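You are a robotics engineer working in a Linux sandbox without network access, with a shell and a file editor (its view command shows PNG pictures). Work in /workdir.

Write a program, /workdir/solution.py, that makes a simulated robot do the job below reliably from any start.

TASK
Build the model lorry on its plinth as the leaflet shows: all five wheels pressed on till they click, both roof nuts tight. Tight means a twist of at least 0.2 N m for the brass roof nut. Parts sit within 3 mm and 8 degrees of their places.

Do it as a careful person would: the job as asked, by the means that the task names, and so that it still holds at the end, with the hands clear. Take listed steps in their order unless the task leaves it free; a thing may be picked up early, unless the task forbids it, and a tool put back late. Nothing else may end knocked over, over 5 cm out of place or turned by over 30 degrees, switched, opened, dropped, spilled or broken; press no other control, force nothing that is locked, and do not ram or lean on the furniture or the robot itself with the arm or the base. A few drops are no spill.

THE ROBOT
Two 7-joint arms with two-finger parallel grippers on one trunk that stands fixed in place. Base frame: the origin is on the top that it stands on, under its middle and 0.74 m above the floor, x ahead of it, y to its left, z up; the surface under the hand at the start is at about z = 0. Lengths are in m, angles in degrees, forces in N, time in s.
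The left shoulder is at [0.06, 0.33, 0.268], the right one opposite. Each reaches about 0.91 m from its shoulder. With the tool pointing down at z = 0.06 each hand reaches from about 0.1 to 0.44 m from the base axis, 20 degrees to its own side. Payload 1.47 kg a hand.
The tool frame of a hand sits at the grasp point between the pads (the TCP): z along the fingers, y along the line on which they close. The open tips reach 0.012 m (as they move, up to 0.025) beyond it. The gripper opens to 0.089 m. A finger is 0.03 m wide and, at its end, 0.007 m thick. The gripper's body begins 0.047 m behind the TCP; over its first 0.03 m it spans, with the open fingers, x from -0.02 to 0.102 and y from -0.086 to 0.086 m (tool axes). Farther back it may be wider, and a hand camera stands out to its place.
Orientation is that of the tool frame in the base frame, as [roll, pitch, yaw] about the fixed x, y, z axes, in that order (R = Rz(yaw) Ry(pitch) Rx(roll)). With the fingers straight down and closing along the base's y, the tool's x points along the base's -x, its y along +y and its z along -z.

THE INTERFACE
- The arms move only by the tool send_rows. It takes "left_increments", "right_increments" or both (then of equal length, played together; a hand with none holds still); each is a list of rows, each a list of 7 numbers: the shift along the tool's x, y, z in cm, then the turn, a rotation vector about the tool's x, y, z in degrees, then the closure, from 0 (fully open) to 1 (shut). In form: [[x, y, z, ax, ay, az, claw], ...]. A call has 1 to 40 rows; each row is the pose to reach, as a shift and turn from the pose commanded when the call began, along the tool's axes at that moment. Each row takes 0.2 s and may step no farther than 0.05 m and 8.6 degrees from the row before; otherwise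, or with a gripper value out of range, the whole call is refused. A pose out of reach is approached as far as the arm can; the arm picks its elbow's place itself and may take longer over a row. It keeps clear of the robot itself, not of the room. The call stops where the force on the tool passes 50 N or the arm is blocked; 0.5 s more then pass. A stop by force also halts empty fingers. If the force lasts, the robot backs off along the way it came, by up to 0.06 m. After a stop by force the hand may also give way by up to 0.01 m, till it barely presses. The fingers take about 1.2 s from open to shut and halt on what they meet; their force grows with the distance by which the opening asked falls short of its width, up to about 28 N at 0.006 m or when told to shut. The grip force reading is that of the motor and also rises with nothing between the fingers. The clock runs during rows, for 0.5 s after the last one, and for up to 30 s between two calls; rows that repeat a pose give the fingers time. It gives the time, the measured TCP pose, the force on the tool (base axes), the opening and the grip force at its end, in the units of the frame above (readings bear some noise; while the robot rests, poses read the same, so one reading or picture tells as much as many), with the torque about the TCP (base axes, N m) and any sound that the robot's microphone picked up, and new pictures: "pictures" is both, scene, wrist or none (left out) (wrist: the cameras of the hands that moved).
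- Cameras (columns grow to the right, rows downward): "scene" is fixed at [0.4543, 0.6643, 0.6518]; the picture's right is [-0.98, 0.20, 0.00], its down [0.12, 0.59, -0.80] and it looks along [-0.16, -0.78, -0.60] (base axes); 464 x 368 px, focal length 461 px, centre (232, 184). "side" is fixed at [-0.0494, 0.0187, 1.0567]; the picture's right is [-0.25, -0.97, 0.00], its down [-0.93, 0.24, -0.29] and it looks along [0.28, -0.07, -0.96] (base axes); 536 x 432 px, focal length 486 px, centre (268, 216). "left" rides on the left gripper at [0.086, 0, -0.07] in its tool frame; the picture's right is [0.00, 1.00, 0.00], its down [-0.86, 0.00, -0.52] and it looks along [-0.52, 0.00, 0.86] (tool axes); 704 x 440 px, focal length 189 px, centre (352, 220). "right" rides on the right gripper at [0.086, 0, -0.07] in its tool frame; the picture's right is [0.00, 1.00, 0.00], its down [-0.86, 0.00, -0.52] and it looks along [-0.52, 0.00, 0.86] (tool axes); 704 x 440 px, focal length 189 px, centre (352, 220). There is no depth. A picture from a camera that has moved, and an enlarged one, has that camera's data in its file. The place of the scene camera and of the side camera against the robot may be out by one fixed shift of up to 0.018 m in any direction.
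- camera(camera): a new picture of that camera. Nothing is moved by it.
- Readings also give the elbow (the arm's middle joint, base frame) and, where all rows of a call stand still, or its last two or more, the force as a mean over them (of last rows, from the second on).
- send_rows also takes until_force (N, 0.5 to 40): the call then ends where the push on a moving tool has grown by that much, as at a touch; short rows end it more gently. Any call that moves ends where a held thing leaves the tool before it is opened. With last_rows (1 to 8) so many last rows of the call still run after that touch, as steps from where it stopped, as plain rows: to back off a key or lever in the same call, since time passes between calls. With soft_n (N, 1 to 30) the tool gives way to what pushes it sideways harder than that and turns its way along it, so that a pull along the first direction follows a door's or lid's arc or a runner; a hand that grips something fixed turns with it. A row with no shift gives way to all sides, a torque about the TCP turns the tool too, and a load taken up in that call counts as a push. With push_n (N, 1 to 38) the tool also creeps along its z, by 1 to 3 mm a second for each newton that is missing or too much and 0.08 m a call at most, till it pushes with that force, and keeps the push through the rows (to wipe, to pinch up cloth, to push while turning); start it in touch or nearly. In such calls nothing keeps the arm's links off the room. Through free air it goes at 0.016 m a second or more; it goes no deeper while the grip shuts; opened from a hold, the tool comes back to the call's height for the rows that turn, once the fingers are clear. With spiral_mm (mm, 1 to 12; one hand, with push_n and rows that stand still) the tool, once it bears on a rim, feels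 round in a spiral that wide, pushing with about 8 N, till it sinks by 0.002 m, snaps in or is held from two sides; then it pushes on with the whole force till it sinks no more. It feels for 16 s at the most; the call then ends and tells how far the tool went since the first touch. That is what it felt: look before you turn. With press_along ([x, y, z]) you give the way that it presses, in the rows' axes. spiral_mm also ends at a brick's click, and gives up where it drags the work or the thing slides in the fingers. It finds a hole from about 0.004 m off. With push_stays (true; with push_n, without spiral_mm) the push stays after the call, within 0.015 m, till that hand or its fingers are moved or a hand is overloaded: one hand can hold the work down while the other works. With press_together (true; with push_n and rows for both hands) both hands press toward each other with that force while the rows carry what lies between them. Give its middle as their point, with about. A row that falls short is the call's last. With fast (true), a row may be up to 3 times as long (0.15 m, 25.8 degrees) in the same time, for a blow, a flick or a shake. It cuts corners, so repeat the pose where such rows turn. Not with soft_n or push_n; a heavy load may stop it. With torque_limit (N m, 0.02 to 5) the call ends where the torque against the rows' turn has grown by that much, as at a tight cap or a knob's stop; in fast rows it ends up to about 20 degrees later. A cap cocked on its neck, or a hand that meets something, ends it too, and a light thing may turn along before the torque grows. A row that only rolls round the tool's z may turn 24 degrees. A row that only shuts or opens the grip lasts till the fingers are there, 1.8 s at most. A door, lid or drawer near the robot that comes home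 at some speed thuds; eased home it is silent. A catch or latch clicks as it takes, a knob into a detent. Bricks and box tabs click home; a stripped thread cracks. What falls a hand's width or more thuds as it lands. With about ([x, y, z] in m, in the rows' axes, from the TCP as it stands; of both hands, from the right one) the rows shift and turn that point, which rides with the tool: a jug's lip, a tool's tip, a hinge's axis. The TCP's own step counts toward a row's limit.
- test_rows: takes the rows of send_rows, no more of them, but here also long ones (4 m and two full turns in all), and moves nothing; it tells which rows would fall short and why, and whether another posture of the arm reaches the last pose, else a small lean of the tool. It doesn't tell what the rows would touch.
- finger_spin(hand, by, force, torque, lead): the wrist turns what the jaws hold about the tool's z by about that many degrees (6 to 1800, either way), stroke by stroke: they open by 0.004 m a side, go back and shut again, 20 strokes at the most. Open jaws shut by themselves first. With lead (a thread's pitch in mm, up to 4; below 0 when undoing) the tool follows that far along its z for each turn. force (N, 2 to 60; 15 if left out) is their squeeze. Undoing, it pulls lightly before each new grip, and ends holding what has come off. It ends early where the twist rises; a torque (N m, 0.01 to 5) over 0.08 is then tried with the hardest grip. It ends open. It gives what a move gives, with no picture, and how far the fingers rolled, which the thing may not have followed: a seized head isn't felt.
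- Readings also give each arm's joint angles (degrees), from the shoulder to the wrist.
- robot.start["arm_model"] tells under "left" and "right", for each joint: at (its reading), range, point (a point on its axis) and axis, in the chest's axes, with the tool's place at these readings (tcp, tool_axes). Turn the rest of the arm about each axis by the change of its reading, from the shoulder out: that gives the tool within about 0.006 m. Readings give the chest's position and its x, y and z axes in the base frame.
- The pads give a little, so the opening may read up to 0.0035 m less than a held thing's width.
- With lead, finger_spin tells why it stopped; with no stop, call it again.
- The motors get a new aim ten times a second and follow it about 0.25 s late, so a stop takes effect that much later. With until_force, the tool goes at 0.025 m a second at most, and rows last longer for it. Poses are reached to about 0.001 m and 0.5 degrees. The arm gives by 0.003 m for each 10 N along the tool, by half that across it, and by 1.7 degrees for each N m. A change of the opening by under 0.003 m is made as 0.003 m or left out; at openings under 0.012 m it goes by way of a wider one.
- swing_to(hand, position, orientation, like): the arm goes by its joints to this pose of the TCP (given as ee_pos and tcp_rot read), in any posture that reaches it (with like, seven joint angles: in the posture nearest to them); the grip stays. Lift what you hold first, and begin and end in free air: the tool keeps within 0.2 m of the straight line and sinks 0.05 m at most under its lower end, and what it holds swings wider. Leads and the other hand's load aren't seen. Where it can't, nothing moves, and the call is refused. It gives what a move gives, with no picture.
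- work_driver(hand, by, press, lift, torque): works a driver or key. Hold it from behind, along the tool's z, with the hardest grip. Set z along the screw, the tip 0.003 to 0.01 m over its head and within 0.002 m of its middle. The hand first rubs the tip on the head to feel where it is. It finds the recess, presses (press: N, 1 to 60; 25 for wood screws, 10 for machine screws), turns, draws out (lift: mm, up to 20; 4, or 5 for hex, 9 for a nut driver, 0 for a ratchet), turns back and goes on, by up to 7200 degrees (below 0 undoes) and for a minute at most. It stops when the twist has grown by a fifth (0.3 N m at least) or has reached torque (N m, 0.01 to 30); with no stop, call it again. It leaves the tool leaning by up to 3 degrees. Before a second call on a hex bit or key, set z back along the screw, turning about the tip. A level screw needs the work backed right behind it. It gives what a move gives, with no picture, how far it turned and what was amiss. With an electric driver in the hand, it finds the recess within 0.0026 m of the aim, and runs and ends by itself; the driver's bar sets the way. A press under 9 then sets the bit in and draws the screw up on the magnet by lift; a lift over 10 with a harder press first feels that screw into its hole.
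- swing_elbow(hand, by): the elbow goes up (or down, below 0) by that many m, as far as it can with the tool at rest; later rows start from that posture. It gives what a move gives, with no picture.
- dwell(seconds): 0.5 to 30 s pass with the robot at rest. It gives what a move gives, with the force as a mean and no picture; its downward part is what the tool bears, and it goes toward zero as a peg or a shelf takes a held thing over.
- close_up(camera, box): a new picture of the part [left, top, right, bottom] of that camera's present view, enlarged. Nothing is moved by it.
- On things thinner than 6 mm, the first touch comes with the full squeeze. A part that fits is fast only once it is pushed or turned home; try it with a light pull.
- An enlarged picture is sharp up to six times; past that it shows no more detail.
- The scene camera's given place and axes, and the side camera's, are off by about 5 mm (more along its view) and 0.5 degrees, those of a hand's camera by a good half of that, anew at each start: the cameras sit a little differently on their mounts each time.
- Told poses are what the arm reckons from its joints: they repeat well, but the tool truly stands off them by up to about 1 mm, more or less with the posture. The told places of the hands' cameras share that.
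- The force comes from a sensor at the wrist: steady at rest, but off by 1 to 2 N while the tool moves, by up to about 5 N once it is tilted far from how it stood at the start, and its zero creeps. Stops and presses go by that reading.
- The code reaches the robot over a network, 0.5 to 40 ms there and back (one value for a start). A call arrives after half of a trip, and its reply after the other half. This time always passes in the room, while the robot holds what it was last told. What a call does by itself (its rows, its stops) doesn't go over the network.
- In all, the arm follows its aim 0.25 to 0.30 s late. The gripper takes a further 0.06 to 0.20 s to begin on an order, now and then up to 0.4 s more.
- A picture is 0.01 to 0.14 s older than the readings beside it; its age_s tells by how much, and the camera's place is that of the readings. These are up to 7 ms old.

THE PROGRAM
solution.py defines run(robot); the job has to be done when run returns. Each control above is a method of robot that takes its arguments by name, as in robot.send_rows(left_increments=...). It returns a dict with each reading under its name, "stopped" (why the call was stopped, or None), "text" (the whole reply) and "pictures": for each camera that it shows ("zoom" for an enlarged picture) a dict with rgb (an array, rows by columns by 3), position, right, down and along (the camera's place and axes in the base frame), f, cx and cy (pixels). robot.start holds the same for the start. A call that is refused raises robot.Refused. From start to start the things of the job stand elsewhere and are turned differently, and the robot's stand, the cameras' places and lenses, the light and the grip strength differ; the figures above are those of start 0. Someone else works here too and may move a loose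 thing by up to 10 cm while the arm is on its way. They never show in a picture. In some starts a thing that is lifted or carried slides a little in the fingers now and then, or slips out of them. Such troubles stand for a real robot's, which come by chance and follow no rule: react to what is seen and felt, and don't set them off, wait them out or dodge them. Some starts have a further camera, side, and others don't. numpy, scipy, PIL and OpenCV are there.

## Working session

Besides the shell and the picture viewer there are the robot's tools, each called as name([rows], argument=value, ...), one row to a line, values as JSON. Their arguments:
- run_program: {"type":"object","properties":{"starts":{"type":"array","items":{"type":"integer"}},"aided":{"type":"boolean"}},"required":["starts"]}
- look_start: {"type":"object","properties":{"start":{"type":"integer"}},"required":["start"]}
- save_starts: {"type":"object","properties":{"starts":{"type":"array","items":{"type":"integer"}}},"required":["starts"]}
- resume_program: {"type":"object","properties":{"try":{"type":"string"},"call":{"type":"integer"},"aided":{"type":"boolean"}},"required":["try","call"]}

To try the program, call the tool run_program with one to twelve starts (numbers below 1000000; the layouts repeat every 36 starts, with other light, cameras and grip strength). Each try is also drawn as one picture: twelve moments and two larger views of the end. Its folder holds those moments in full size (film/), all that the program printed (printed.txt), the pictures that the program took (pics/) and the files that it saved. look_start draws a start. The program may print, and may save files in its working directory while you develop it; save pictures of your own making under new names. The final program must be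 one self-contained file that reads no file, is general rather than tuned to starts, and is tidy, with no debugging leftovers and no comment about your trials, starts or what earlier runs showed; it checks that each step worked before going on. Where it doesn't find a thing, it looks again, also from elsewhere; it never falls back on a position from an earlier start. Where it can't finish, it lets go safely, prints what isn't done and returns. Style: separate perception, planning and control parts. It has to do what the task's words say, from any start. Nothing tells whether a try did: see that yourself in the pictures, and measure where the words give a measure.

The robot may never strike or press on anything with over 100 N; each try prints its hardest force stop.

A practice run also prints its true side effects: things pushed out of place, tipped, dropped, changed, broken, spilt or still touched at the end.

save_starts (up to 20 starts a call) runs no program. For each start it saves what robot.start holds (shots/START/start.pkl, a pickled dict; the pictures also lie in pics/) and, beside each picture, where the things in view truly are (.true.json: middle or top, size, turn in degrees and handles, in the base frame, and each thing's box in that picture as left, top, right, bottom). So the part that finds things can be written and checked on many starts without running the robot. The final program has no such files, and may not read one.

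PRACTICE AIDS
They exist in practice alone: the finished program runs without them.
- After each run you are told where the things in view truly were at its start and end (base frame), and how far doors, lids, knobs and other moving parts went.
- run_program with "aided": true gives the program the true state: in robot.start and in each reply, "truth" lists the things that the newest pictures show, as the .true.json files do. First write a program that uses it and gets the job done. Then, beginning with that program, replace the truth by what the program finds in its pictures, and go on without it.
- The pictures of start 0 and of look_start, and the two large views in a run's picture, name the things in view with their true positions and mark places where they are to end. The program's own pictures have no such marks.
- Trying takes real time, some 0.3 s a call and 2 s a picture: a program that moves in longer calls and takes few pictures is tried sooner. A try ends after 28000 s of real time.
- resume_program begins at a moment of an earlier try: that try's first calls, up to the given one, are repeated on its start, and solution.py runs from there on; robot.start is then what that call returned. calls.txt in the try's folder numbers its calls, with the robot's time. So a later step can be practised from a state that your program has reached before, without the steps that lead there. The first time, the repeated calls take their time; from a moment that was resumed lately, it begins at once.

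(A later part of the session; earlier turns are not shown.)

```bash
cd /workdir && cat src/d3_planner.py
```

```text
TAKING_PLAY = 5 * MM
LEAVING_PLAY = 3.5 * MM
SQUEEZE_OPENING = 76 * MM
NUT_WIDTH = 24.2 * MM
NUT_OPENING = 35 * MM


def opened(width, play):
    """The opening that leaves so much play on each side of a width; the gripper has no small ones."""
    return min(max(width + 2 * play, 13 * MM), FULL_OPENING)


def footprint(points):
    return cv2.convexHull(points[:, :2].astype(np.float32))


@lru_cache(maxsize=None)
def holds_cleanly(kind, grasp):
    """Whether nothing but the pads touches the part."""
    return draw_hand(grasp.width + MM).distance(carry(inverse(grasp.tool), kind.shape.surface)) > -0.1 * MM


class Berth:
    """A part as it lies, or as it is to be set down in a place, and the ways in which a hand can attend to it there."""

    def __init__(self, reach, part, place=None):
        self.reach, self.part, self.place = reach, part, place
        self.threaded = bool(place and place.threaded)
        where = reach.bench.where(place, 0 if self.threaded else place.short * MM) if place else part.pose
        self.poses = where @ part.kind.twins
        self.others = reach.bench.surface(carry(where, part.kind.shape.middle), part.family)
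        if place and not place.way[2]:
            outside = reach.bench.where(place, (place.entry + 7) * MM)
            self.others = np.vstack([self.others, self.others + where[:3, 3] - outside[:3, 3]])
        moved = inverse(part.pose) if part.load else None
        self.all = skyline(np.vstack([self.others, carry(where, part.kind.shape.surface)] + [
            carry(where @ moved @ thing.pose, thing.kind.shape.surface) for thing in part.family[1:]]))
        self.others = skyline(self.others)
        self._crowding, self._stands = {}, {}

    @property
    def uprightness(self):
        return self.poses[:, 2, 2].max()

    def awkwardness(self, grasps):
        """For each grasp and each twin, the cost of how far the hand leans and of how low its camera looks from."""
        tools = np.array([grasp.tool for grasp in grasps])
        rising = np.einsum("tj,njk->ntk", self.poses[:, 2, :3], tools[:, :3, :3])
        lean, camera = np.arccos(np.clip(-rising[..., 2], -1, 1)), rising @ CAMERA[:3, 3]
        allowed = (lean < 62 * DEG) & (camera > -0.015)
        if self.threaded:
            allowed &= (lean < 2 * DEG) & (np.abs(tools[:, :2, 3]).max(1, keepdims=True) < 0.1 * MM)
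        return np.where(allowed, 0.15 * (lean / (15 * DEG)) ** 1.3 + 15 * np.maximum(0.066 - camera, 0), np.inf)

    def tools(self, grasp):
        """The tool poses at which the hand has room for a grasp, each with its cost, the least awkward first."""
        costs = self.awkwardness([grasp])[0]
        wide = opened(grasp.width, LEAVING_PLAY if self.place else TAKING_PLAY)
        for twin in np.argsort(costs)[:np.count_nonzero(costs < costs.min() + 0.5)]:
            tool = self.poses[twin] @ grasp.tool
            if (grasp, twin) not in self._crowding:
                cost = crowding(tool, wide, self.all)
                self._crowding[grasp, twin] = cost if cost == np.inf else max(cost, crowding(tool, grasp.width, self.others))
            if self._crowding[grasp, twin] < np.inf:
                yield tool, costs[twin] + self._crowding[grasp, twin]

    def stands(self, arm, wrist, grasps):
        """The best stand for each of those grasps that have one."""
        known = self._stands.setdefault((arm, wrist), {})
        asked = [(grasp, tool, cost) for grasp in grasps if grasp not in known for tool, cost in self.tools(grasp)]
        found = {grasp: [] for grasp in grasps if grasp not in known}
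        for (grasp, _, cost), stand in zip(asked, self.reach.stands(arm, wrist, [tool for _, tool, _ in asked])):
            if stand:
                stand.cost += cost
                found[grasp].append(stand)
        known.update({grasp: cheapest(with_sweeps(all_round) if self.threaded else all_round)
                      for grasp, all_round in found.items()})
        return {grasp: known[grasp] for grasp in grasps if known[grasp]}


def shortlist(*berths, bearable=np.isfinite):
    """The grasps for which the hand has room at all of some berths, with their costs: the best first, a few of a family."""
    kind, listed = berths[0].part.kind, Counter()
    bounds = [grasp.flaw for grasp in kind.grasps] + sum(berth.awkwardness(kind.grasps).min(1) for berth in berths)
    queue = sorted((bounds[index], index, False) for index in np.flatnonzero(bounds < np.inf))
    while queue and bearable(queue[0][0]):
        cost, index, checked = heapq.heappop(queue)
        grasp = kind.grasps[index]
        if listed[grasp.family] == 2:
            continue
        if checked:
            listed[grasp.family] += 1
            yield cost, grasp
        elif all(any(berth.tools(grasp)) for berth in berths) and holds_cleanly(kind, grasp):
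            cost = grasp.flaw + sum(next(berth.tools(grasp))[1] for berth in berths)
            heapq.heappush(queue, (cost, index, True))


@dataclass(eq=False)
class Move:
    """One hand takes a part with a grasp, at a stand, and sets it down in a place."""
    part: Thing
    grasp: Grasp
    stand: Stand
    place: Place
    cost: float


class Planner:
    """Chooses which part is brought how, and where a hand has to stand to make it fast."""

    def __init__(self, bench, reach):
        self.bench = bench
        self.reach = reach

    def transfer(self, first, second, limit=np.inf):
        """The best way for one hand from one berth to another. The first berth is the one asked first."""
        best, ranked = None, shortlist(first, second, bearable=lambda cost: cost < limit)
        sizes = itertools.chain([2], itertools.repeat(8))
        while chunk := list(itertools.islice(ranked, next(sizes))):
            for surcharge, arm, wrist in self.reach.modes():
                here = first.stands(arm, wrist, [grasp for cost, grasp in chunk if cost + surcharge < limit])
                for grasp, stand in second.stands(arm, wrist, list(here)).items():
                    cost = surcharge + grasp.flaw + here[grasp].cost + stand.cost
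                    if cost < limit:
                        best, limit = Move(first.part, grasp, here[grasp], second.place, cost), cost - 0.05
        return best

    def next_move(self, parts, place):
        """The move that brings one of some parts to a place, or else to where it can be taken up better."""
        goals = {part: Berth(self.reach, part, place) for part in parts}
        starts = {part: Berth(self.reach, part) for part in parts}
        best = None
        for part in parts:
            if not best or best.cost > 0.9:
                best = self.transfer(starts[part], goals[part], best.cost if best else np.inf) or best
        for part in parts:
            if not best or best.cost > 3:
                best = cheapest([best, self.relay(starts[part], goals[part])])
        return best

    def relay(self, start, goal):
        """A move to a stop from which the goal can be gained; failing that, one that brings the part nearer to upright.

        Where the table is in the way of the fingers, a part that has to be turned is let fall the last bit.
        """
        part, moves, turns = start.part, [], []
        upright = part.bearer in self.bench.standing or start.uprightness > 0.9
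        for fall, stop in itertools.product([0] if upright else [0, 11], self.stops(part, part.kind.rests[:1 if upright else None])):
            if len(moves) == 3 or fall and (moves or turns) and not (moves + turns)[0].place.short:
                break
            between = Berth(self.reach, part, replace(stop, short=fall))
            if move := self.transfer(start, between):
                onward = self.transfer(goal, Berth(self.reach, part, stop) if fall else between)
                move.cost += 1 + (onward.cost if onward else 20 - 5 * between.uprightness)
                if onward:
                    moves.append(move)
                elif between.uprightness > start.uprightness + 0.3:
                    turns.append(move)
        return cheapest(moves + turns)

    def stops(self, part, rests, reserved=()):
        """Places where a part can be put down for a while: its kind's empty slots, and open spots on the table."""
        kind, spots = part.kind, self.open_spots(part, reserved)
        yield from (slot for slot in SLOTS if slot.kind is kind and self.bench.bearer(slot) in self.bench.placed
                    and not self.bench.occupant(slot))
        for rest in rests:
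            round_ = kind.turns > 2 and abs(rest[2, 2]) > 0.9
            for spot, yaw in itertools.product(spots, [0] if round_ else np.arange(0, 360, 45) * DEG):
                if kind.turns == 1 or rest[2, 2] < 0.9 or yaw < np.pi:
                    where = pose(spot, turn(Z, yaw)) @ shifted(rest, -carry(rest, kind.shape.middle) * [1, 1, 0])
                    yield Place(kind, None, where[:3, 3] / MM, 3, where[:3, :3])

    def open_spots(self, part, reserved, count=4):
        """A few spots, well apart and off any reserved ground, with room for a part and easy for both arms to reach."""
        radius = part.kind.shape.radius
        spots = self.bench.room.open_spots(radius + 0.02)
        taken = [*reserved, *(footprint(thing.corners) for thing in self.bench.standing if thing is not part)]
        room = -np.array([max(cv2.pointPolygonTest(each, spot[:2], True) for each in taken) for spot in spots]) - radius
        from_feet = np.linalg.norm(spots[:, None] - FEET, axis=-1)
        costs = (from_feet[:, 1:].max(1) - 6 * np.minimum(room, 0.07) - 3 * np.minimum(from_feet.min(1), 0.26))
        chosen = []
        for index in np.argsort(costs):
            if room[index] > 0.025 and all(np.linalg.norm(spots[index] - spot) > 0.09 for spot in chosen):
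                chosen.append(spots[index])
        return chosen[:count]

    def putting(self, arm, place):
        """The stand at which an arm can set down in a place what it holds."""
        return Berth(self.reach, arm.held, place).stands(arm, arm.wrist, [arm.grasp]).get(arm.grasp)

    def stowing(self, arm):
        """Places where an arm can be rid of what it holds: a slot, a steady rest, or at worst just as it is held."""
        part = arm.held
        stops = self.stops(part, [*part.kind.rests, part.kind.resting(part.pose[:3, :3])])
        for _, alike in itertools.groupby(stops, key=lambda stop: stop.bearer):
            yield from itertools.islice((stop for stop in alike if self.putting(arm, stop)), 1)

    def squeezing(self, step):
        """A stand with one fingertip on a wheel's hub, just under the axle, and the other behind the deck's pins."""
        side, chassis = step.way[1], self.bench.chassis
        tilt = turn(X, -side * 21 * DEG)
        hub = np.array([step.spot[0], side * 49, AXLE_LEVEL - 5.5]) * MM
        middle = hub + tilt @ [0, -side * 0.0285, tip_reach(0.056)]
        tools = [chassis.pose @ pose(middle, tilt @ hand_down(yaw)) for yaw in (0, np.pi)]
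        return self.reach.best_stand(tools, SQUEEZE_OPENING, self.bench.surface(tools[0][:3, 3], chassis.family))

    def _all_round(self, step, height):
        spot = self.bench.where(step, height)[:3, 3]
        return [pose(spot, hand_down(yaw)) for yaw in np.arange(0, 360, 15) * DEG]

    def pressing(self, step):
        """A stand with the shut fingertips a little above the steering wheel."""
        tools = self._all_round(step, 17 * MM + tip_reach(0))
        return self.reach.best_stand(tools, 0, self.bench.surface(tools[0][:3, 3]))

    def screwing(self, step):
        """A stand with the fingers round a nut, well off the roof."""
        tools = self._all_round(step, 6 * MM + tip_reach(NUT_WIDTH))
        return self.reach.best_stand(tools, NUT_OPENING, np.zeros((0, 3)), turning=True)


class Arranger:
    """Plans the moves that make room for the arms: the chassis or a rack is shifted, or a part is put aside."""

    def __init__(self, bench, reach, planner):
        self.bench = bench
        self.reach = reach
        self.planner = planner

    def better_site(self, steps):
        """The next move toward having the chassis, shifted as little as will do, where the arms can see to some steps.

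        None if it stands well as it is, or if no such site is near.
        """
        chassis, steps = self.bench.chassis, list(steps)
        if self._workable(steps):
            return None
        span = np.arange(-5, 6) * 0.02
        for site, swept, blockers in self._sites(chassis, itertools.product(span, span, np.arange(-4, 5) * 15 * DEG)):
            away = dict.fromkeys(blockers)
            with self.bench.supposing({chassis: site, **away}):
                workable = self._workable(steps)
            with self.bench.supposing(away):
                slide = workable and self._sliding(chassis, site)
            if slide and (move := self._removal(blockers, swept) if blockers else slide):
                return move
        return None

    def _workable(self, steps):
        """Whether all of some steps are in easy reach. One that is not is put first, to be asked first next time."""
        hard = next((step for step in steps if not self._in_easy_reach(step)), None)
        steps.sort(key=lambda step: step is not hard)
        return hard is None

    def _in_easy_reach(self, step):
        on_bed = next(each for each in LEAFLET if each.kind is BED).pose() if step.bearer is BED else np.eye(4)
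        where = on_bed @ step.pose()
        direct = Place(step.kind, CHASSIS, where[:3, 3] / MM, step.entry, where[:3, :3], step.way, step.short)
        if step.kind is WHEEL and not ((stand := self.planner.squeezing(step)) and stand.cost < 1.6):
            return False
        berth = Berth(self.reach, Thing(step.kind), direct)
        ranked = list(itertools.islice(shortlist(berth), 6))
        grasps = [grasp for cost, grasp in ranked if cost < min(ranked[0][0] + 0.12, 1.0)]
        return any(stand.cost < 1.5 for _, arm, wrist in self.reach.modes() if not wrist
                   for stand in berth.stands(arm, wrist, grasps).values())

    def effort(self, part):
        """The least cost at which a hand can take a part where it lies."""
        berth = Berth(self.reach, part)
        grasps = [grasp for _, grasp in itertools.islice(shortlist(berth), 30)]
        return min((surcharge + grasp.flaw + stand.cost for surcharge, arm, wrist in self.reach.modes()
                    for grasp, stand in berth.stands(arm, wrist, grasps).items()), default=np.inf)

    def towing(self, rack):
        """A move that draws a rack a little aside, if that makes it much easier to take what it holds."""
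        def hardest(site):
            with self.bench.supposing({rack: site}):
                return max(map(self.effort, rack.load), default=0)

        shifts = [(*(0.038 * turn(Z, bearing) @ X)[:2], yaw) for bearing in np.arange(8) * 45 * DEG
                  for yaw in (0, 20 * DEG, -20 * DEG)]
        limit = min(hardest(rack.pose) - 0.8, 9)
        sites = [(hardest(site), site) for site, _, blockers in self._sites(rack, shifts) if limit > 1 and not blockers]
        moves = (self._sliding(rack, site) for cost, site in sorted(sites, key=lambda each: each[0]) if cost < limit)
        return next(filter(None, moves), None)

    def clearing(self, part):
        """A move that takes away a neighbour which keeps the hands from a part."""
        near = sorted((thing for thing in self.bench.standing if thing is not part and thing.kind not in BASES),
                      key=lambda thing: np.linalg.norm(thing.middle - part.middle))[:4]
        for count in range(1, 5) if self.effort(part) == np.inf else ():
            for group in itertools.combinations(near, count):
                with self.bench.supposing(dict.fromkeys(group)):
                    helps = self.effort(part) < np.inf
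                if helps and (move := self._removal(group, footprint(cuboid(part.middle, 0.1)))):
                    return move
        return None

    def _removal(self, parts, reserved):
        """A move that puts one of some parts on an open spot, off some reserved ground."""
        for part in parts:
            start = Berth(self.reach, part)
            for stop in itertools.islice(self.planner.stops(part, [part.kind.resting(part.pose[:3, :3])], [reserved]), 12):
                if move := self.planner.transfer(start, Berth(self.reach, part, stop)):
                    return move
        return None

    def _sites(self, thing, shifts):
        """Of some shifts and turns of a thing, those that only loose parts hinder, the least troublesome first.

        For each: the site, the ground that is swept on the way there, and those parts.
        """
        home, sole = thing.pose, thing.kind.shape.surface[::7]
        sole = sole[sole[:, 2] < sole[:, 2].min() + MM]
        others = {other: footprint(other.corners) for other in self.bench.standing if other is not thing}

        def room(site):
            spots = carry(site, sole)
            return min(np.linalg.norm(spots[:, None] - FEET, axis=-1).min() - 0.063, spots[:, 0].min() - 0.05,
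                       self.bench.room.clearance(spots + 0.01 * Z).min())

        found = []
        for x, y, yaw in shifts:
            way = [pose(home[:3, 3] + [share * x, share * y, 0], turn(Z, share * yaw) @ home[:3, :3]) for share in (0, 0.5, 1)]
            swept = footprint(np.vstack([carry(site, thing.kind.shape.corners) + offset
                                         for site, margin in zip(way, (0, 5, 12)) for offset in cuboid(0, margin * MM)]))
            blockers = [other for other, ground in others.items() if cv2.intersectConvexConvex(swept, ground)[0] > 0]
            if all(other.kind not in BASES for other in blockers) and min(map(room, way[1:])) > min(room(home), 0.012):
                found.append((np.hypot(np.hypot(x, y), 0.1 * yaw) + 0.04 * len(blockers), way[-1], swept, blockers))
        return [each[1:] for each in sorted(found, key=lambda each: each[0])]

    def _sliding(self, thing, site):
        """A move of the chassis or a rack that the hand can make without leaving the table."""
        place = Place(thing.kind, None, site[:3, 3] / MM, 0, site[:3, :3])
        start, goal = Berth(self.reach, thing), Berth(self.reach, thing, place)
        for _, grasp in itertools.islice(shortlist(start, goal), 12):
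            for _, arm, wrist in self.reach.modes():
                here, there = (berth.stands(arm, wrist, [grasp]).get(grasp) for berth in (start, goal))
                if here and there and grasp.flaw < 0.5 and np.abs(here.above - there.above).max() < 100 * DEG:
                    return Move(thing, grasp, here, place, here.cost + there.cost)
        return None
```

```bash
cd /workdir && cat src/f2_fitter.py src/f3_builder.py
```

```text
class Fitter:
    """Takes parts up and sets them down."""

    # Where a part that sticks is tried next, across its way in (mm).
    PECKS = ((0, 0), (0, 0), (1.1, 0), (-1.1, 0), (0, 1.1), (0, -1.1), (1.5, 1.5), (-1.5, -1.5), (-1.5, 1.5), (1.5, -1.5))

    def __init__(self, bench, planner, pilot, scout):
        self.bench = bench
        self.planner = planner
        self.pilot = pilot
        self.scout = scout

    def bring(self, move):
        if move.part.kind in BASES:
            return self.shift(move)
        self.take(move)
        move.part.haunts.append((move.place.pose(move.place.short * MM), self.bench.bearer(move.place)))
        self.set_down(move.stand.arm, move.place)

    def take(self, move, lift=20 * MM):
        part, grasp, stand, arm = move.part, move.grasp, move.stand, move.stand.arm
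        trace("plan", move)
        planned = part.pose
        self.pilot.travel(stand)
        self.scout.glance(arm)
        arm.grip(opened(grasp.width, TAKING_PLAY))
        self.pilot.go(arm, stand.hover)
        self.scout.inspect(arm, part, SEATED if any(self.bench.occupant(slot) is part for slot in SLOTS) else ASKEW)
        tilted = np.linalg.norm(planned[2, :3] - part.pose[2, :3]) > 3 * DEG
        tool = (part.pose if tilted else slid(planned, part.pose)) @ inverse(planned) @ stand.tool
        part.mark()
        self.pilot.go(arm, raised(tool, arm.aim[2, 3]))
        self.pilot.go(arm, tool, until_force=TOUCH)
        if not arm.closes_on(grasp.width):
            arm.grip(opened(grasp.width, TAKING_PLAY))
            part.lose()
            raise Setback(f"the fingers missed the {part.kind.name}")
        arm.grasp = grasp
        part.put(part.kind.nearest(inverse(grasp.tool), inverse(arm.tool) @ part.pose), arm.palm)
        arm.move(shifted(arm.aim, lift * Z), stride=7 * MM)

    def carrying(self, arm, place, out, aside=(0, 0)):
        """The tool pose that holds the part so far out of a place, and a little aside (mm)."""
        offset = np.dot(aside, [X, np.cross(place.way, X)]) * MM
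        if place.bearer:
            offset = self.bench.bearer(place).pose[:3, :3] @ offset
        return shifted(self.bench.goal(place, arm.held, out * MM), offset) @ inverse(arm.held.mounting)

    def sight(self, arm, place):
        """See the held part and what is to bear it in one picture."""
        part, bearer = arm.held, self.bench.bearer(place)
        spot = self.bench.where(place)[:3, 3]
        around = frame(bearer) if place in SLOTS else cuboid(spot, (0.07, 0.07, 0.005))
        view = arm.look_at(np.vstack([frame(part, 4 * MM), around]))
        seen = self.bench.measure_held(view, part)
        if bearer:
            self.scout.check(view, bearer.root, LOOSE)
            if bearer.bearer:
                self.bench.measure_fitted(view, bearer)
        if place.bearer and not seen:
            raise Setback(f"the {part.kind.name} is not as it was in the hand")

    def set_down(self, arm, place):
        stand = self.planner.putting(arm, place)
        if stand is None:
            raise Setback(f"no way to set the {arm.held.kind.name} down")
        trace("put", stand)
        self.pilot.travel(stand)
        self.scout.glance(arm)
        self.sight(arm, place)
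        outside = self.carrying(arm, place, place.entry + 7)
        self.pilot.go(arm, raised(outside, stand.hover[2, 3]), stride=20 * MM)
        if not place.bearer:
            arm.move(self.carrying(arm, place, -6), until_force=TOUCH)
            return self.release(arm, place)
        self.pilot.go(arm, outside, until_force=TOUCH)
        attempt = self.thread if place.threaded else self.lower if place.way[2] else self.slide_on
        for aside in self.PECKS:
            self.sight(arm, place)
            if attempt(arm, place, aside):
                return self.release(arm, place)
        self.pilot.go(arm, self.carrying(arm, place, place.entry + 7))
        raise Setback(f"the {arm.held.kind.name} does not go in")

    def _out(self, arm, place):
        out = self.bench.misfit(place, arm.held)[0] / MM
        trace("out", arm, place)
        return out

    def lower(self, arm, place, aside):
        """Let a part down till it touches. Unless it is home then, lift it off again."""
        self.pilot.go(arm, self.carrying(arm, place, min(self._out(arm, place), place.entry + 3), aside))
        arm.move(self.carrying(arm, place, -2.5, aside), stride=2 * MM, until_force=TOUCH)
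        if self._out(arm, place) < place.short + 4.5:
            return True
        arm.move(shifted(arm.aim, 3.5 * MM * Z))
        return False

    def slide_on(self, arm, place, aside):
        """Slide a wheel onto its axle. The plinth gives way too easily to be felt, so the first bit is seen."""
        self.pilot.go(arm, self.carrying(arm, place, place.entry + 3, aside))
        arm.move(self.carrying(arm, place, place.entry - 4.5, aside), stride=2.5 * MM, until_force=TOUCH)
        self.sight(arm, place)
        if self._out(arm, place) > place.entry - 2.8:
            arm.move(self.carrying(arm, place, place.entry + 4, aside))
            return False
        arm.move(self.carrying(arm, place, place.short), stride=2.5 * MM, until_force=TOUCH)
        return True

    def thread(self, arm, place, aside):
        """Start a nut on its stud with a light push, and try it with a light pull."""
        self.pilot.go(arm, self.carrying(arm, place, place.entry + 3, aside))
        unloaded = arm.force[2]
        arm.move(self.carrying(arm, place, 3, aside), stride=1.5 * MM, until_force=TOUCH)
        self._out(arm, place)
        arm.move(shifted(arm.aim, -1.8 * MM * Z))
        trace("pull", arm.force[2] - unloaded, arm.tool[2, 3] / MM)
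        arm.roll(arm.stand.sweep, 15 * DEG)
        self._out(arm, place)
        for _ in range(5):
            arm.move(shifted(arm.aim, 0.9 * MM * Z))
            trace("pull", arm.force[2] - unloaded, arm.tool[2, 3] / MM)
            if arm.force[2] - unloaded < -2:
                return True
        arm.move(shifted(arm.aim, 3 * MM * Z))
        arm.roll(-arm.stand.sweep)
        return False

    def release(self, arm, place):
        """Let go, lift the hand away and see how the part has come to rest."""
        part, bearer = arm.held, self.bench.bearer(place)
        if place.way[2] and not place.threaded:
            home = self.bench.goal(place, part, place.short * MM)
            part.pose = shifted(part.pose, (home[2, 3] - part.pose[2, 3]) * Z)
        part.hand_to(bearer)
        arm.grip(opened(arm.grasp.width, LEAVING_PLAY))
        self.pilot.go(arm, shifted(arm.aim, 0.045 * Z), stride=12 * MM)
        self.scout.inspect(arm, part, ASKEW if place.short else SEATED)
        trace("released", self.bench, place, part)

    def let_go(self, arm):
        """Lower what a hand holds onto whatever is under it, and leave it there."""
        arm.move(pose(arm.aim[:3, 3] * [1, 1, 0], arm.aim[:3, :3]), until_force=TOUCH)
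        arm.held.lose()
        arm.grip(opened(arm.grasp.width, TAKING_PLAY))

    def shift(self, move):
        """Carry the chassis or a rack to another site, barely off the table."""
        arm, lift = move.stand.arm, 7 * MM
        self.take(move, lift)
        there = self.carrying(arm, move.place, lift / MM)
        if arm.reaches(there):
            arm.move(there, stride=8 * MM, until_force=8)
        arm.move(shifted(arm.aim, -(lift + MM) * Z), stride=2 * MM, until_force=TOUCH)
        self.release(arm, move.place)


def rolled(first, second):
    """How far a hand that points down has been rolled on from one pose to another, up to nearly a turn."""
    return (heading(inverse(first) @ second) + 10 * DEG) % (2 * np.pi) - 10 * DEG


class Fastener:
    """Presses the wheels home and tightens the nuts."""

    # Twists (N m): the one at which a nut is taken to bear on the roof, and those asked of it in turn to call it tight.
    SNUG = 0.12
    TIGHT = (0.28, 0.25, 0.22)

    def __init__(self, bench, planner, pilot, scout):
        self.bench = bench
        self.planner = planner
        self.pilot = pilot
        self.scout = scout

    def _come_down(self, stand, part, opening):
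        """Bring a hand to its stand at the lorry, steered by a look from the hover."""
        if stand is None:
            raise DeadEnd(f"no way to get at the {part.kind.name}")
        trace("put", stand)
        arm, chassis, planned = stand.arm, self.bench.chassis, self.bench.chassis.pose
        self.pilot.travel(stand)
        self.scout.glance(arm)
        arm.grip(opening)
        self.pilot.go(arm, stand.hover)
        self.scout.check(arm.look_at(frame(part, 30 * MM)), chassis, LOOSE)
        tool = slid(stand.tool, chassis.pose @ inverse(planned) @ stand.tool)
        self.pilot.go(arm, raised(tool, arm.aim[2, 3]))
        self.pilot.go(arm, tool, until_force=TOUCH)
        return arm

    def squeeze(self, step, wheel):
        """Click a wheel home between the fingers, one on its hub and one behind the deck's pins."""
        arm = self._come_down(self.planner.squeezing(step), wheel, SQUEEZE_OPENING)
        clicks = arm.clicks
        for _ in range(3):
            if arm.clicks == clicks:
                arm.grip(0)
                arm.stay(3)
                trace("squeezed", arm, arm.clicks - clicks)
                arm.grip(0.07)
        if arm.clicks > clicks:
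            wheel.put(step.pose(), self.bench.chassis)
        self.pilot.go(arm, shifted(arm.aim, 0.05 * Z), stride=12 * MM)
        self.scout.inspect(arm, wheel, SEATED if arm.clicks > clicks else ASKEW)
        trace("released", self.bench, step, wheel)

    def press(self, step, wheel):
        """Click the steering wheel home with the shut fingertips."""
        arm = self._come_down(self.planner.pressing(step), wheel, 0)
        clicks, above = arm.clicks, arm.aim
        for force in (15, 22, 30):
            if arm.clicks == clicks:
                arm.move(shifted(above, -24 * MM * Z), stride=MM, until_force=force)
                trace("pressed", arm, arm.clicks - clicks, (above[2, 3] - arm.tool[2, 3]) / MM)
        self.pilot.go(arm, shifted(above, 0.03 * Z))

    def screw(self, step, nut):
        """Run a nut down stroke by stroke. The last ones are slow, or the whole lorry would turn."""
        stand = self.planner.screwing(step)
        arm = self._come_down(stand, nut, NUT_OPENING)
        strokes = range(int(9 * 2 * np.pi / stand.sweep))
        if not (any(self._stroke(arm, nut, stand.sweep, 23 * DEG, self.SNUG) for _ in strokes)
                and any(self._stroke(arm, nut, 90 * DEG, 3 * DEG, twist) for twist in self.TIGHT)):
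            raise Setback("the nut does not come tight")
        nut.put(step.pose(), self.bench.chassis)
        self.pilot.go(arm, shifted(arm.aim, 0.04 * Z), stride=12 * MM)
        self.scout.inspect(arm, nut, SEATED)
        trace("released", self.bench, step, nut)
        if self.bench.misfit(step, nut)[0] > 2.5 * MM:
            raise Setback("the nut is not down")

    def _stroke(self, arm, nut, angle, stride, twist):
        """Grip the nut, turn it, let go and turn back. Tells whether the twist rose so high."""
        start = arm.aim
        if not arm.closes_on(NUT_WIDTH):
            arm.grip(NUT_OPENING)
            nut.mark()
            nut.lose()
            raise Setback("the fingers missed the nut")
        stopped = arm.roll(angle, stride, torque_limit=twist)
        trace("stroke", arm, rolled(start, arm.tool) / DEG)
        arm.grip(NUT_OPENING)
        arm.roll(-rolled(start, arm.aim))
        if stopped:
            self.pilot.go(arm, start)
        return "torque" in str(stopped)


class Builder:
    """Works through the leaflet, and mends what goes wrong on the way."""

    ACTIONS = 24

    def __init__(self, robot):
        self.arms = [Arm(robot, side) for side in ("left", "right")]
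        self.bench = Bench()
        self.reach = Reach(self.bench, self.arms)
        self.planner = Planner(self.bench, self.reach)
        self.arranger = Arranger(self.bench, self.reach, self.planner)
        self.pilot = Pilot(self.arms, self.reach)
        self.scout = Scout(self.bench, self.reach, self.pilot)
        self.fitter = Fitter(self.bench, self.planner, self.pilot, self.scout)
        self.fastener = Fastener(self.bench, self.planner, self.pilot, self.scout)
        self.fitted = {}
        self.site = None
        self.towed = False
        self.tries_in_hand = 0

    @property
    def remaining(self):
        return [step for step in LEAFLET if step not in self.fitted]

    @property
    def clicks(self):
        return sum(arm.clicks for arm in self.arms)

    def build(self):
        if self.bench.room.field is None:
            self.scout.survey()
        for step in self.remaining:
            trace("step", self, step)
            if not self.carry_out(step):
                break
        self.finish()

    def carry_out(self, step):
        """Keep at a step till it is done, each time another way; at a dead end, with less room asked for the arms."""
        self.reach.shunned, self.reach.slack = [], 0.0
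        clicks = self.clicks
        for _ in range(self.ACTIONS):
            try:
                if self.advance(step, clicks):
                    return True
            except Setback as setback:
                print(f"At the {step.kind.name}: {setback}.")
                trace("setback", self, setback)
                if isinstance(setback, DeadEnd):
                    self.site = None
                    self.reach.slack += 5 * MM
                elif not isinstance(setback, Upset) and self.arms[0].stand:
                    self.reach.shunned.append(self.arms[0].stand)
                if self.reach.slack > 16 * MM:
                    break
        return False

    def advance(self, step, clicks):
        """Do the next thing that a step needs, from whatever state. Tells whether the step is done."""
        self.scout.search({step.kind, step.bearer, *BASES} if self.reach.slack else ())
        self.bench.level()
        if self.bench.bearer(step) not in self.bench.placed:
            raise DeadEnd(f"the {step.bearer.name} is not to be found")
        if arm := next((arm for arm in self.arms if arm.held), None):
            self.get_rid(arm, step)
        elif move := self.mend_site():
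            self.perform(move)
        elif part := self.bench.occupant(step):
            return self.make_fast(step, part, clicks)
        else:
            self.perform(self.fetching(step))
        return False

    def perform(self, move):
        self.tries_in_hand = 0
        self.fitter.bring(move)

    def mend_site(self):
        """A move toward a better site for the chassis, if it has come to stand where the arms cannot work on it."""
        if self.site is not None and np.less(gap(self.site, self.bench.chassis.pose), (0.02, 10 * DEG)).all():
            return None
        move = self.arranger.better_site(self.remaining)
        self.site = None if move else self.bench.chassis.pose
        return move

    def fetching(self, step):
        """The next move toward having a part in a step's place. A rack is drawn aside once at most."""
        parts = [part for part in self.bench.all(step.kind)
                 if part in self.bench.placed and part not in self.fitted.values()]
        move = self.planner.next_move(parts, step)
        rack = self.bench.all(WHEEL_RACK)[0]
        if (not move or move.cost > 2.2) and not self.towed and any(part.bearer is rack for part in parts):
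            tow = self.arranger.towing(rack)
            move, self.towed = tow or move, bool(tow)
        move = move or next(filter(None, map(self.arranger.clearing, parts)), None)
        if move is None:
            raise DeadEnd(f"no {step.kind.name} can be brought to its place")
        return move

    def get_rid(self, arm, step=None):
        """Go on with a part that a setback has left in the hand: two more tries at its place, then a stop for it."""
        again = step and arm.held.kind is step.kind and self.planner.putting(arm, step)
        places = [step] * 2 * bool(again) + list(self.planner.stowing(arm))
        if not places:
            raise DeadEnd(f"nowhere to put the {arm.held.kind.name}")
        self.tries_in_hand += 1
        self.fitter.set_down(arm, places[min(self.tries_in_hand, len(places)) - 1])

    def make_fast(self, step, part, clicks):
        if step.kind is NUT:
            self.fastener.screw(step, part)
        elif step.kind in (WHEEL, STEERING_WHEEL):
            if self.clicks == clicks:
                (self.fastener.squeeze if step.kind is WHEEL else self.fastener.press)(step, part)
            if self.clicks == clicks:
                raise Setback(f"the {step.kind.name} has not clicked")
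        part.put(part.kind.nearest(step.pose(), part.mounting), part.bearer)
        self.fitted[step] = part
        return True

    def finish(self):
        """Put down what is still held, take the hands away and tell what is not done."""
        for arm in list(self.arms):
            for action in (self.get_rid, self.fitter.let_go, self.pilot.park):
                try:
                    if arm.held or action == self.pilot.park:
                        action(arm)
                except Setback as setback:
                    print(f"At the end: {setback}.")
        names = [step.kind.name for step in self.remaining]
        print("Not done: " + ", ".join(names) + "." if names else "The lorry is built.")


def run(robot):
    Builder(robot).build()
```

```bash
cd /workdir && cat src/f1_scout.py src/c4_bench.py
```

```text
# ======================================================================================
# The job
# ======================================================================================

def frame(thing, margin=8 * MM):
    """Points that a picture has to take in to show a thing."""
    corners = carry(thing.pose, thing.kind.shape.corners)
    return np.vstack([corners + offset for offset in cuboid((0, 0, 0), margin)])


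class Scout:
    """Finds the things, at the start and whenever one is not where it was."""

    FIRST_LOOKS = ((0.3, 0.08), (0.3, -0.33))
    MORE_LOOKS = ((0.5, -0.15), (0.25, -0.55), (0.5, -0.5), (0.16, -0.05), (0.5, 0.2), *FIRST_LOOKS)

    def __init__(self, bench, reach, pilot):
        self.bench = bench
        self.reach = reach
        self.pilot = pilot
        self.vantages = []

    def survey(self):
        """Map the room from above, and go on looking until the whole kit is found."""
        for spot in self.FIRST_LOOKS:
            for stand in list(itertools.islice(self.reach.lookouts(np.r_[spot, 0]), 3)):
                self.look_from(stand)
        self.bench.room.settle()
        self.search()
        self.look_behind(self.bench.standing)

    def search(self, needed=()):
        """Look for what is newly lost, and anew for kinds that are needed: where it was last seen, then all over."""
        sought = [thing for thing in self.bench.lost if not thing.searches or thing.kind in needed]
        last_seen = [thing.last_seen[:2, 3] for thing in sought if thing.last_seen is not None]
        earlier = max((thing.searches for thing in sought), default=0)
        aside = turn(Z, 2.4 * earlier) @ X * (0.07 if earlier else 0)
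        for spot in (*last_seen, *self.MORE_LOOKS) if sought else ():
            for stand in list(itertools.islice(self.reach.lookouts(np.r_[spot, 0] + aside), 3)):
                if any(thing.mounting is None for thing in sought):
                    self.look_from(stand)
                    self.bench.room.settle()
        for thing in sought:
            thing.searches += 1
        self.look_behind([thing for thing in sought if thing in self.bench.standing])

    def look_behind(self, things):
        """Look from above things that stand near something tall, then from beyond that: it may leave the hand room."""
        for thing, distances in itertools.product(things, ([0], [0.26, 0.2, 0.14])):
            crest = self.bench.room.crest(thing.middle, thing.kind.shape.radius + 0.075)
            if crest is not None:
                outward = unit((crest - thing.middle) * [1, 1, 0])
                spots = [thing.middle * [1, 1, 0] + distance * outward for distance in distances]
                if all(np.linalg.norm(spots[0] - other) > 0.08 for other in self.vantages):
                    self.vantages.append(spots[0])
                    any(map(self.look_from, itertools.islice(self.reach.vantages(spots, outward), 3)))
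                    self.bench.room.settle()

    def look_from(self, stand):
        """Scan the table from a stand. Tells whether the hand got there."""
        try:
            self.pilot.travel(stand)
        except Setback:
            return False
        self.scan(stand.arm)
        return True

    def scan(self, arm):
        if not arm.calibrated and not arm.held:
            arm.calibrate()
        view = arm.look()
        self.bench.forget_moved(view)
        closer = []
        for points in self.bench.strangers(view):
            done = any(each.focal > 3 * view.focal and each.inside(each.project(points)).all() for each in closer)
            if self.bench.lost and not done and not self.bench.explains(view, points.mean(0)):
                closer.append(arm.look_at(points))
                self.bench.identify(closer[-1])
        for thing in self.bench.lost:
            self.try_haunts(arm, view, thing)
        self.bench.map_room(view)

    def try_haunts(self, arm, view, thing):
        """See whether a lost thing is in or on another one after all, where it makes no patch of its own."""
        for mounting, bearer in thing.haunts:
            if bearer is None or bearer in self.bench.placed:
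                thing.put(mounting, bearer)
                if view.inside(view.project(thing.middle), 60):
                    if self.bench.measure(arm.look_at(frame(thing)), thing, ASKEW if bearer else LOOSE, needed=0.48):
                        return
                thing.put(None)

    def glance(self, arm):
        """Make sure, before the hand goes down, that nothing round it has been moved."""
        if moved := self.bench.forget_moved(arm.look()):
            raise Upset(f"the {moved[0].kind.name} has been moved")

    def inspect(self, arm, part, spread):
        """Take a close look at a part that has to be there, and at what it rests on."""
        view = arm.look_at(frame(part, (25 if part.bearer else 8) * MM))
        if part.bearer:
            self.bench.measure(view, part.root, LOOSE)
        self.check(view, part, spread if part.bearer else LOOSE)

    def check(self, view, thing, spread):
        """Measure a thing that has to be there."""
        if not self.bench.measure(view, thing, spread):
            thing.mark()
            thing.lose()
            raise Setback(f"the {thing.kind.name} is not where it was")


# How far a pose may be off what is known of it: shifts and turns.
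LOOSE = np.array([4 * MM, 4 * MM, 0.6 * MM, 0.4 * DEG, 0.4 * DEG, 5 * DEG])
SEATED = np.array([1.5 * MM, 1.5 * MM, 2.5 * MM, 2 * DEG, 2 * DEG, 3 * DEG])
ASKEW = np.array([2 * MM, 2 * MM, 2.5 * MM, 8 * DEG, 8 * DEG, 8 * DEG])
PINNED = np.array([0.5 * MM, 0.5 * MM, 0.3 * MM, 0.2 * DEG, 0.2 * DEG, 0.8 * DEG])
GRIPPED = np.array([0.6 * MM, 0.3 * MM, 0.7 * MM, 0.4 * DEG, 0.5 * DEG, 0.4 * DEG])
SLIPPED = np.array([3 * MM, 0.4 * MM, 6 * MM, 1 * DEG, 12 * DEG, 1 * DEG])


class Bench:
    """All that is known of the kit and of the room."""

    def __init__(self):
        self.things = [Thing(kind) for kind in KIT]
        self.room = Room()
        self.chassis = self.all(CHASSIS)[0]
        for slot in SLOTS:
            self.things.append(Thing(slot.kind))
            self.things[-1].put(slot.pose(), self.bearer(slot))

    def all(self, kind):
        return [thing for thing in self.things if thing.kind is kind]

    @property
    def lost(self):
        return [thing for thing in self.things if thing.mounting is None]

    @property
    def placed(self):
        return [thing for thing in self.things if thing.root.mounting is not None]

    @property
    def standing(self):
        return [thing for thing in self.placed if thing.bearer is None]

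    def bearer(self, place):
        return self.all(place.bearer)[0] if place.bearer else None

    def where(self, place, out=0.0):
        return self.bearer(place).pose @ place.pose(out) if place.bearer else place.pose(out)

    def goal(self, place, part, out=0.0):
        """A part's pose so far out of a place, turned as little as can be from how it is now."""
        return part.kind.nearest(self.where(place, out), part.pose)

    def misfit(self, place, part):
        """How far a part is out along the way into a place, how far off that way, and how far turned."""
        goal = self.goal(place, part)
        way = unit(self.where(place, 1.0)[:3, 3] - goal[:3, 3])
        shift = part.pose[:3, 3] - goal[:3, 3]
        tilt = np.arccos(np.clip(goal[:3, 2] @ part.pose[:3, 2], -1, 1))
        return shift @ way, np.linalg.norm(np.cross(shift, way)), tilt if part.kind.turns > 2 else gap(goal, part.pose)[1]

    def occupant(self, place):
        """The part that sits in a place, or that waits there to be made fast."""
        for part in self.bearer(place).load:
            if part.kind is place.kind and part in self.placed:
                out, aside, turned = self.misfit(place, part)
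                if -4 * MM < out < (2.8 + 2 * place.short) * MM and aside < 2.8 * MM and turned < (7 + 2.5 * place.short) * DEG:
                    return part
        return None

    @staticmethod
    @contextmanager
    def supposing(mountings):
        """Take some things to have other mountings for a while; with None, a thing is taken to be away."""
        kept = {thing: thing.mounting for thing in mountings}
        for thing in kept:
            thing.mounting = mountings[thing]
        yield
        for thing in kept:
            thing.mounting = kept[thing]

    def level(self):
        for thing in self.standing:
            thing.pose = thing.kind.levelled(thing.pose)

    def drawn(self, without=()):
        return [(thing.kind.shape, thing.pose) for thing in self.placed if thing not in without]

    def surface(self, near, without=(), within=0.16):
        """Points all over the things round a point."""
        points = np.vstack([np.zeros((0, 3))] + [carry(where, shape.surface) for shape, where in self.drawn(without)
                                                 if np.linalg.norm(where[:3, 3] - near) < within + 2 * shape.radius])
        return points[np.linalg.norm(points - near, axis=1) < within]

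    def _stage(self, view, thing):
        """Tell a view what may hide a thing and its load from it."""
        view.blockers = [(*view.hand, -1.5 * MM)] + [
            (shape, where, 0.5 * MM) for shape, where in self.drawn(thing.family)
            if np.linalg.norm(where[:3, 3] - thing.pose[:3, 3]) < 0.06 + shape.radius + thing.kind.shape.radius]

    def _accept(self, view, thing, fit, needed):
        """Take over a fitted pose if edges, silhouette and colour all bear it out."""
        missing, likeness = view.missing(thing.whole, fit.pose), view.likeness(thing.kind, fit.pose)
        trace("measure", thing, fit, missing, likeness)
        if fit.support < needed or missing > 0.002 / thing.whole.radius + 0.02 or likeness < 0.15 and not thing.load:
            return False
        thing.pose = fit.pose
        return True

    def measure(self, view, thing, spread, needed=0.33):
        """Bring a thing's pose up to date from a view. Tells whether it was found near where it was taken to be."""
        self._stage(view, thing)
        shape, guess = thing.whole, thing.pose if thing.bearer else thing.kind.levelled(thing.pose)
        fit = follow(view, shape, guess, spread)
        fit.pose = settle_depth(view, shape, guess, fit.pose, spread)
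        return self._accept(view, thing, fit, needed)

    def measure_fitted(self, view, part):
        """Find a fitted part within the play of its pins."""
        part.mounting = part.anchor
        self.measure(view, part, PINNED)

    def measure_held(self, view, part):
        """Find a part in the hand: as it was gripped, unless the view clearly shows that it has slid."""
        self._stage(view, part)
        shape, axes, gripped = part.whole, part.bearer.pose[:3, :3], part.bearer.pose @ part.anchor
        ways = [axes[:, 2], *([unit(Z - axes[2, 1] * axes[:, 1])] if axes[2, 2] > -0.9 else [])]
        starts = [shifted(gripped, slide * MM * way) for way in ways for slide in (-8, -4, 4, 8)]
        fit, *rivals = (fit_edges(view, shape, start, GRIPPED, 1.2 * MM, axes) for start in (gripped, *starts))
        if max(each.support for each in (fit, *rivals)) < 0.36:
            rivals.append(track(view, shape, gripped, SLIPPED, axes))
        best = max(rivals, key=lambda rival: rival.support)
        if best.support < fit.support + 0.05:
            return self._accept(view, part, fit, 0.3)
        if found := self._accept(view, part, best, 0.35):
            part.anchor = part.mounting
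        return found

    def forget_moved(self, view):
        """Give up the poses of things where a wide view shows the bare table instead. Tells which."""
        moved = []
        for thing in self.standing:
            core = view.core(thing.whole, thing.pose, 5 * MM)
            if np.count_nonzero(core & view.open_table) > max(0.015 * np.count_nonzero(core), 12):
                trace("forgot", thing.kind.name)
                thing.mark()
                thing.lose()
                moved.append(thing)
        return moved

    def strangers(self, view):
        """For each patch of a wide view that may be a part not yet known, points on the table that frame it."""
        frames = []
        for patch in find_patches(view, view.covered(self.drawn() + [view.hand], 4 * MM)):
            pixels = np.argwhere(patch)[:, ::-1]
            middle, size = (pixels.min(0) + pixels.max(0)) / 2, np.ptp(pixels, axis=0)
            spot = view.on_level(middle, 0.01)
            extent = size.max() * view.pixel_size(spot)
            if 0.012 < extent < 0.45 and unit(spot - view.camera[:3, 3])[2] < -0.55:
                frames.append(view.camera[:3, 3] + view.rays(middle + np.outer([-1, 1], 0.62 * size + 5)))
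        return frames

    def explains(self, view, point):
        """Whether a known thing covers the pixel of a point."""
        column, row = np.rint(view.project(point)).astype(int)
        return view.covered(self.drawn(), 2 * MM)[row, column]

    def identify(self, view):
        """Give a pose to each lost thing that a close view shows. One that has been lost since the start is upright."""
        view.blockers = [(*view.hand, -1.5 * MM)]
        hidden = view.covered(self.drawn() + [view.hand], 3 * MM)
        for patch in find_patches(view, hidden):
            patch = ndimage.binary_fill_holes(patch)
            if patch.sum() * view.pixel_size(view.on_level(centroid(patch), 0)) ** 2 < (12 * MM) ** 2:
                continue
            fits = {}
            for kind, thing in {thing.kind: thing for thing in self.lost}.items():
                if view.showing(kind)[patch].mean() > 0.15:
                    upright = thing.last_seen is None or kind in BASES
                    fits[thing] = recognise(view, patch, hidden, thing.whole, kind.rests[:1] if upright else kind.rests)
            best = max(fits, key=lambda thing: fits[thing].support, default=None)
            trace("identify", fits)
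            if best and fits[best].support > 0.3:
                best.put(fits[best].pose)

    def map_room(self, view):
        self.room.carve(view, view.open_table | view.covered(self.drawn(), 5 * MM) & ~view.covered([view.hand], 0))
        for thing in self.standing:
            self.room.clear(thing.corners, 0.025)


def trace(*details):
    pass
```

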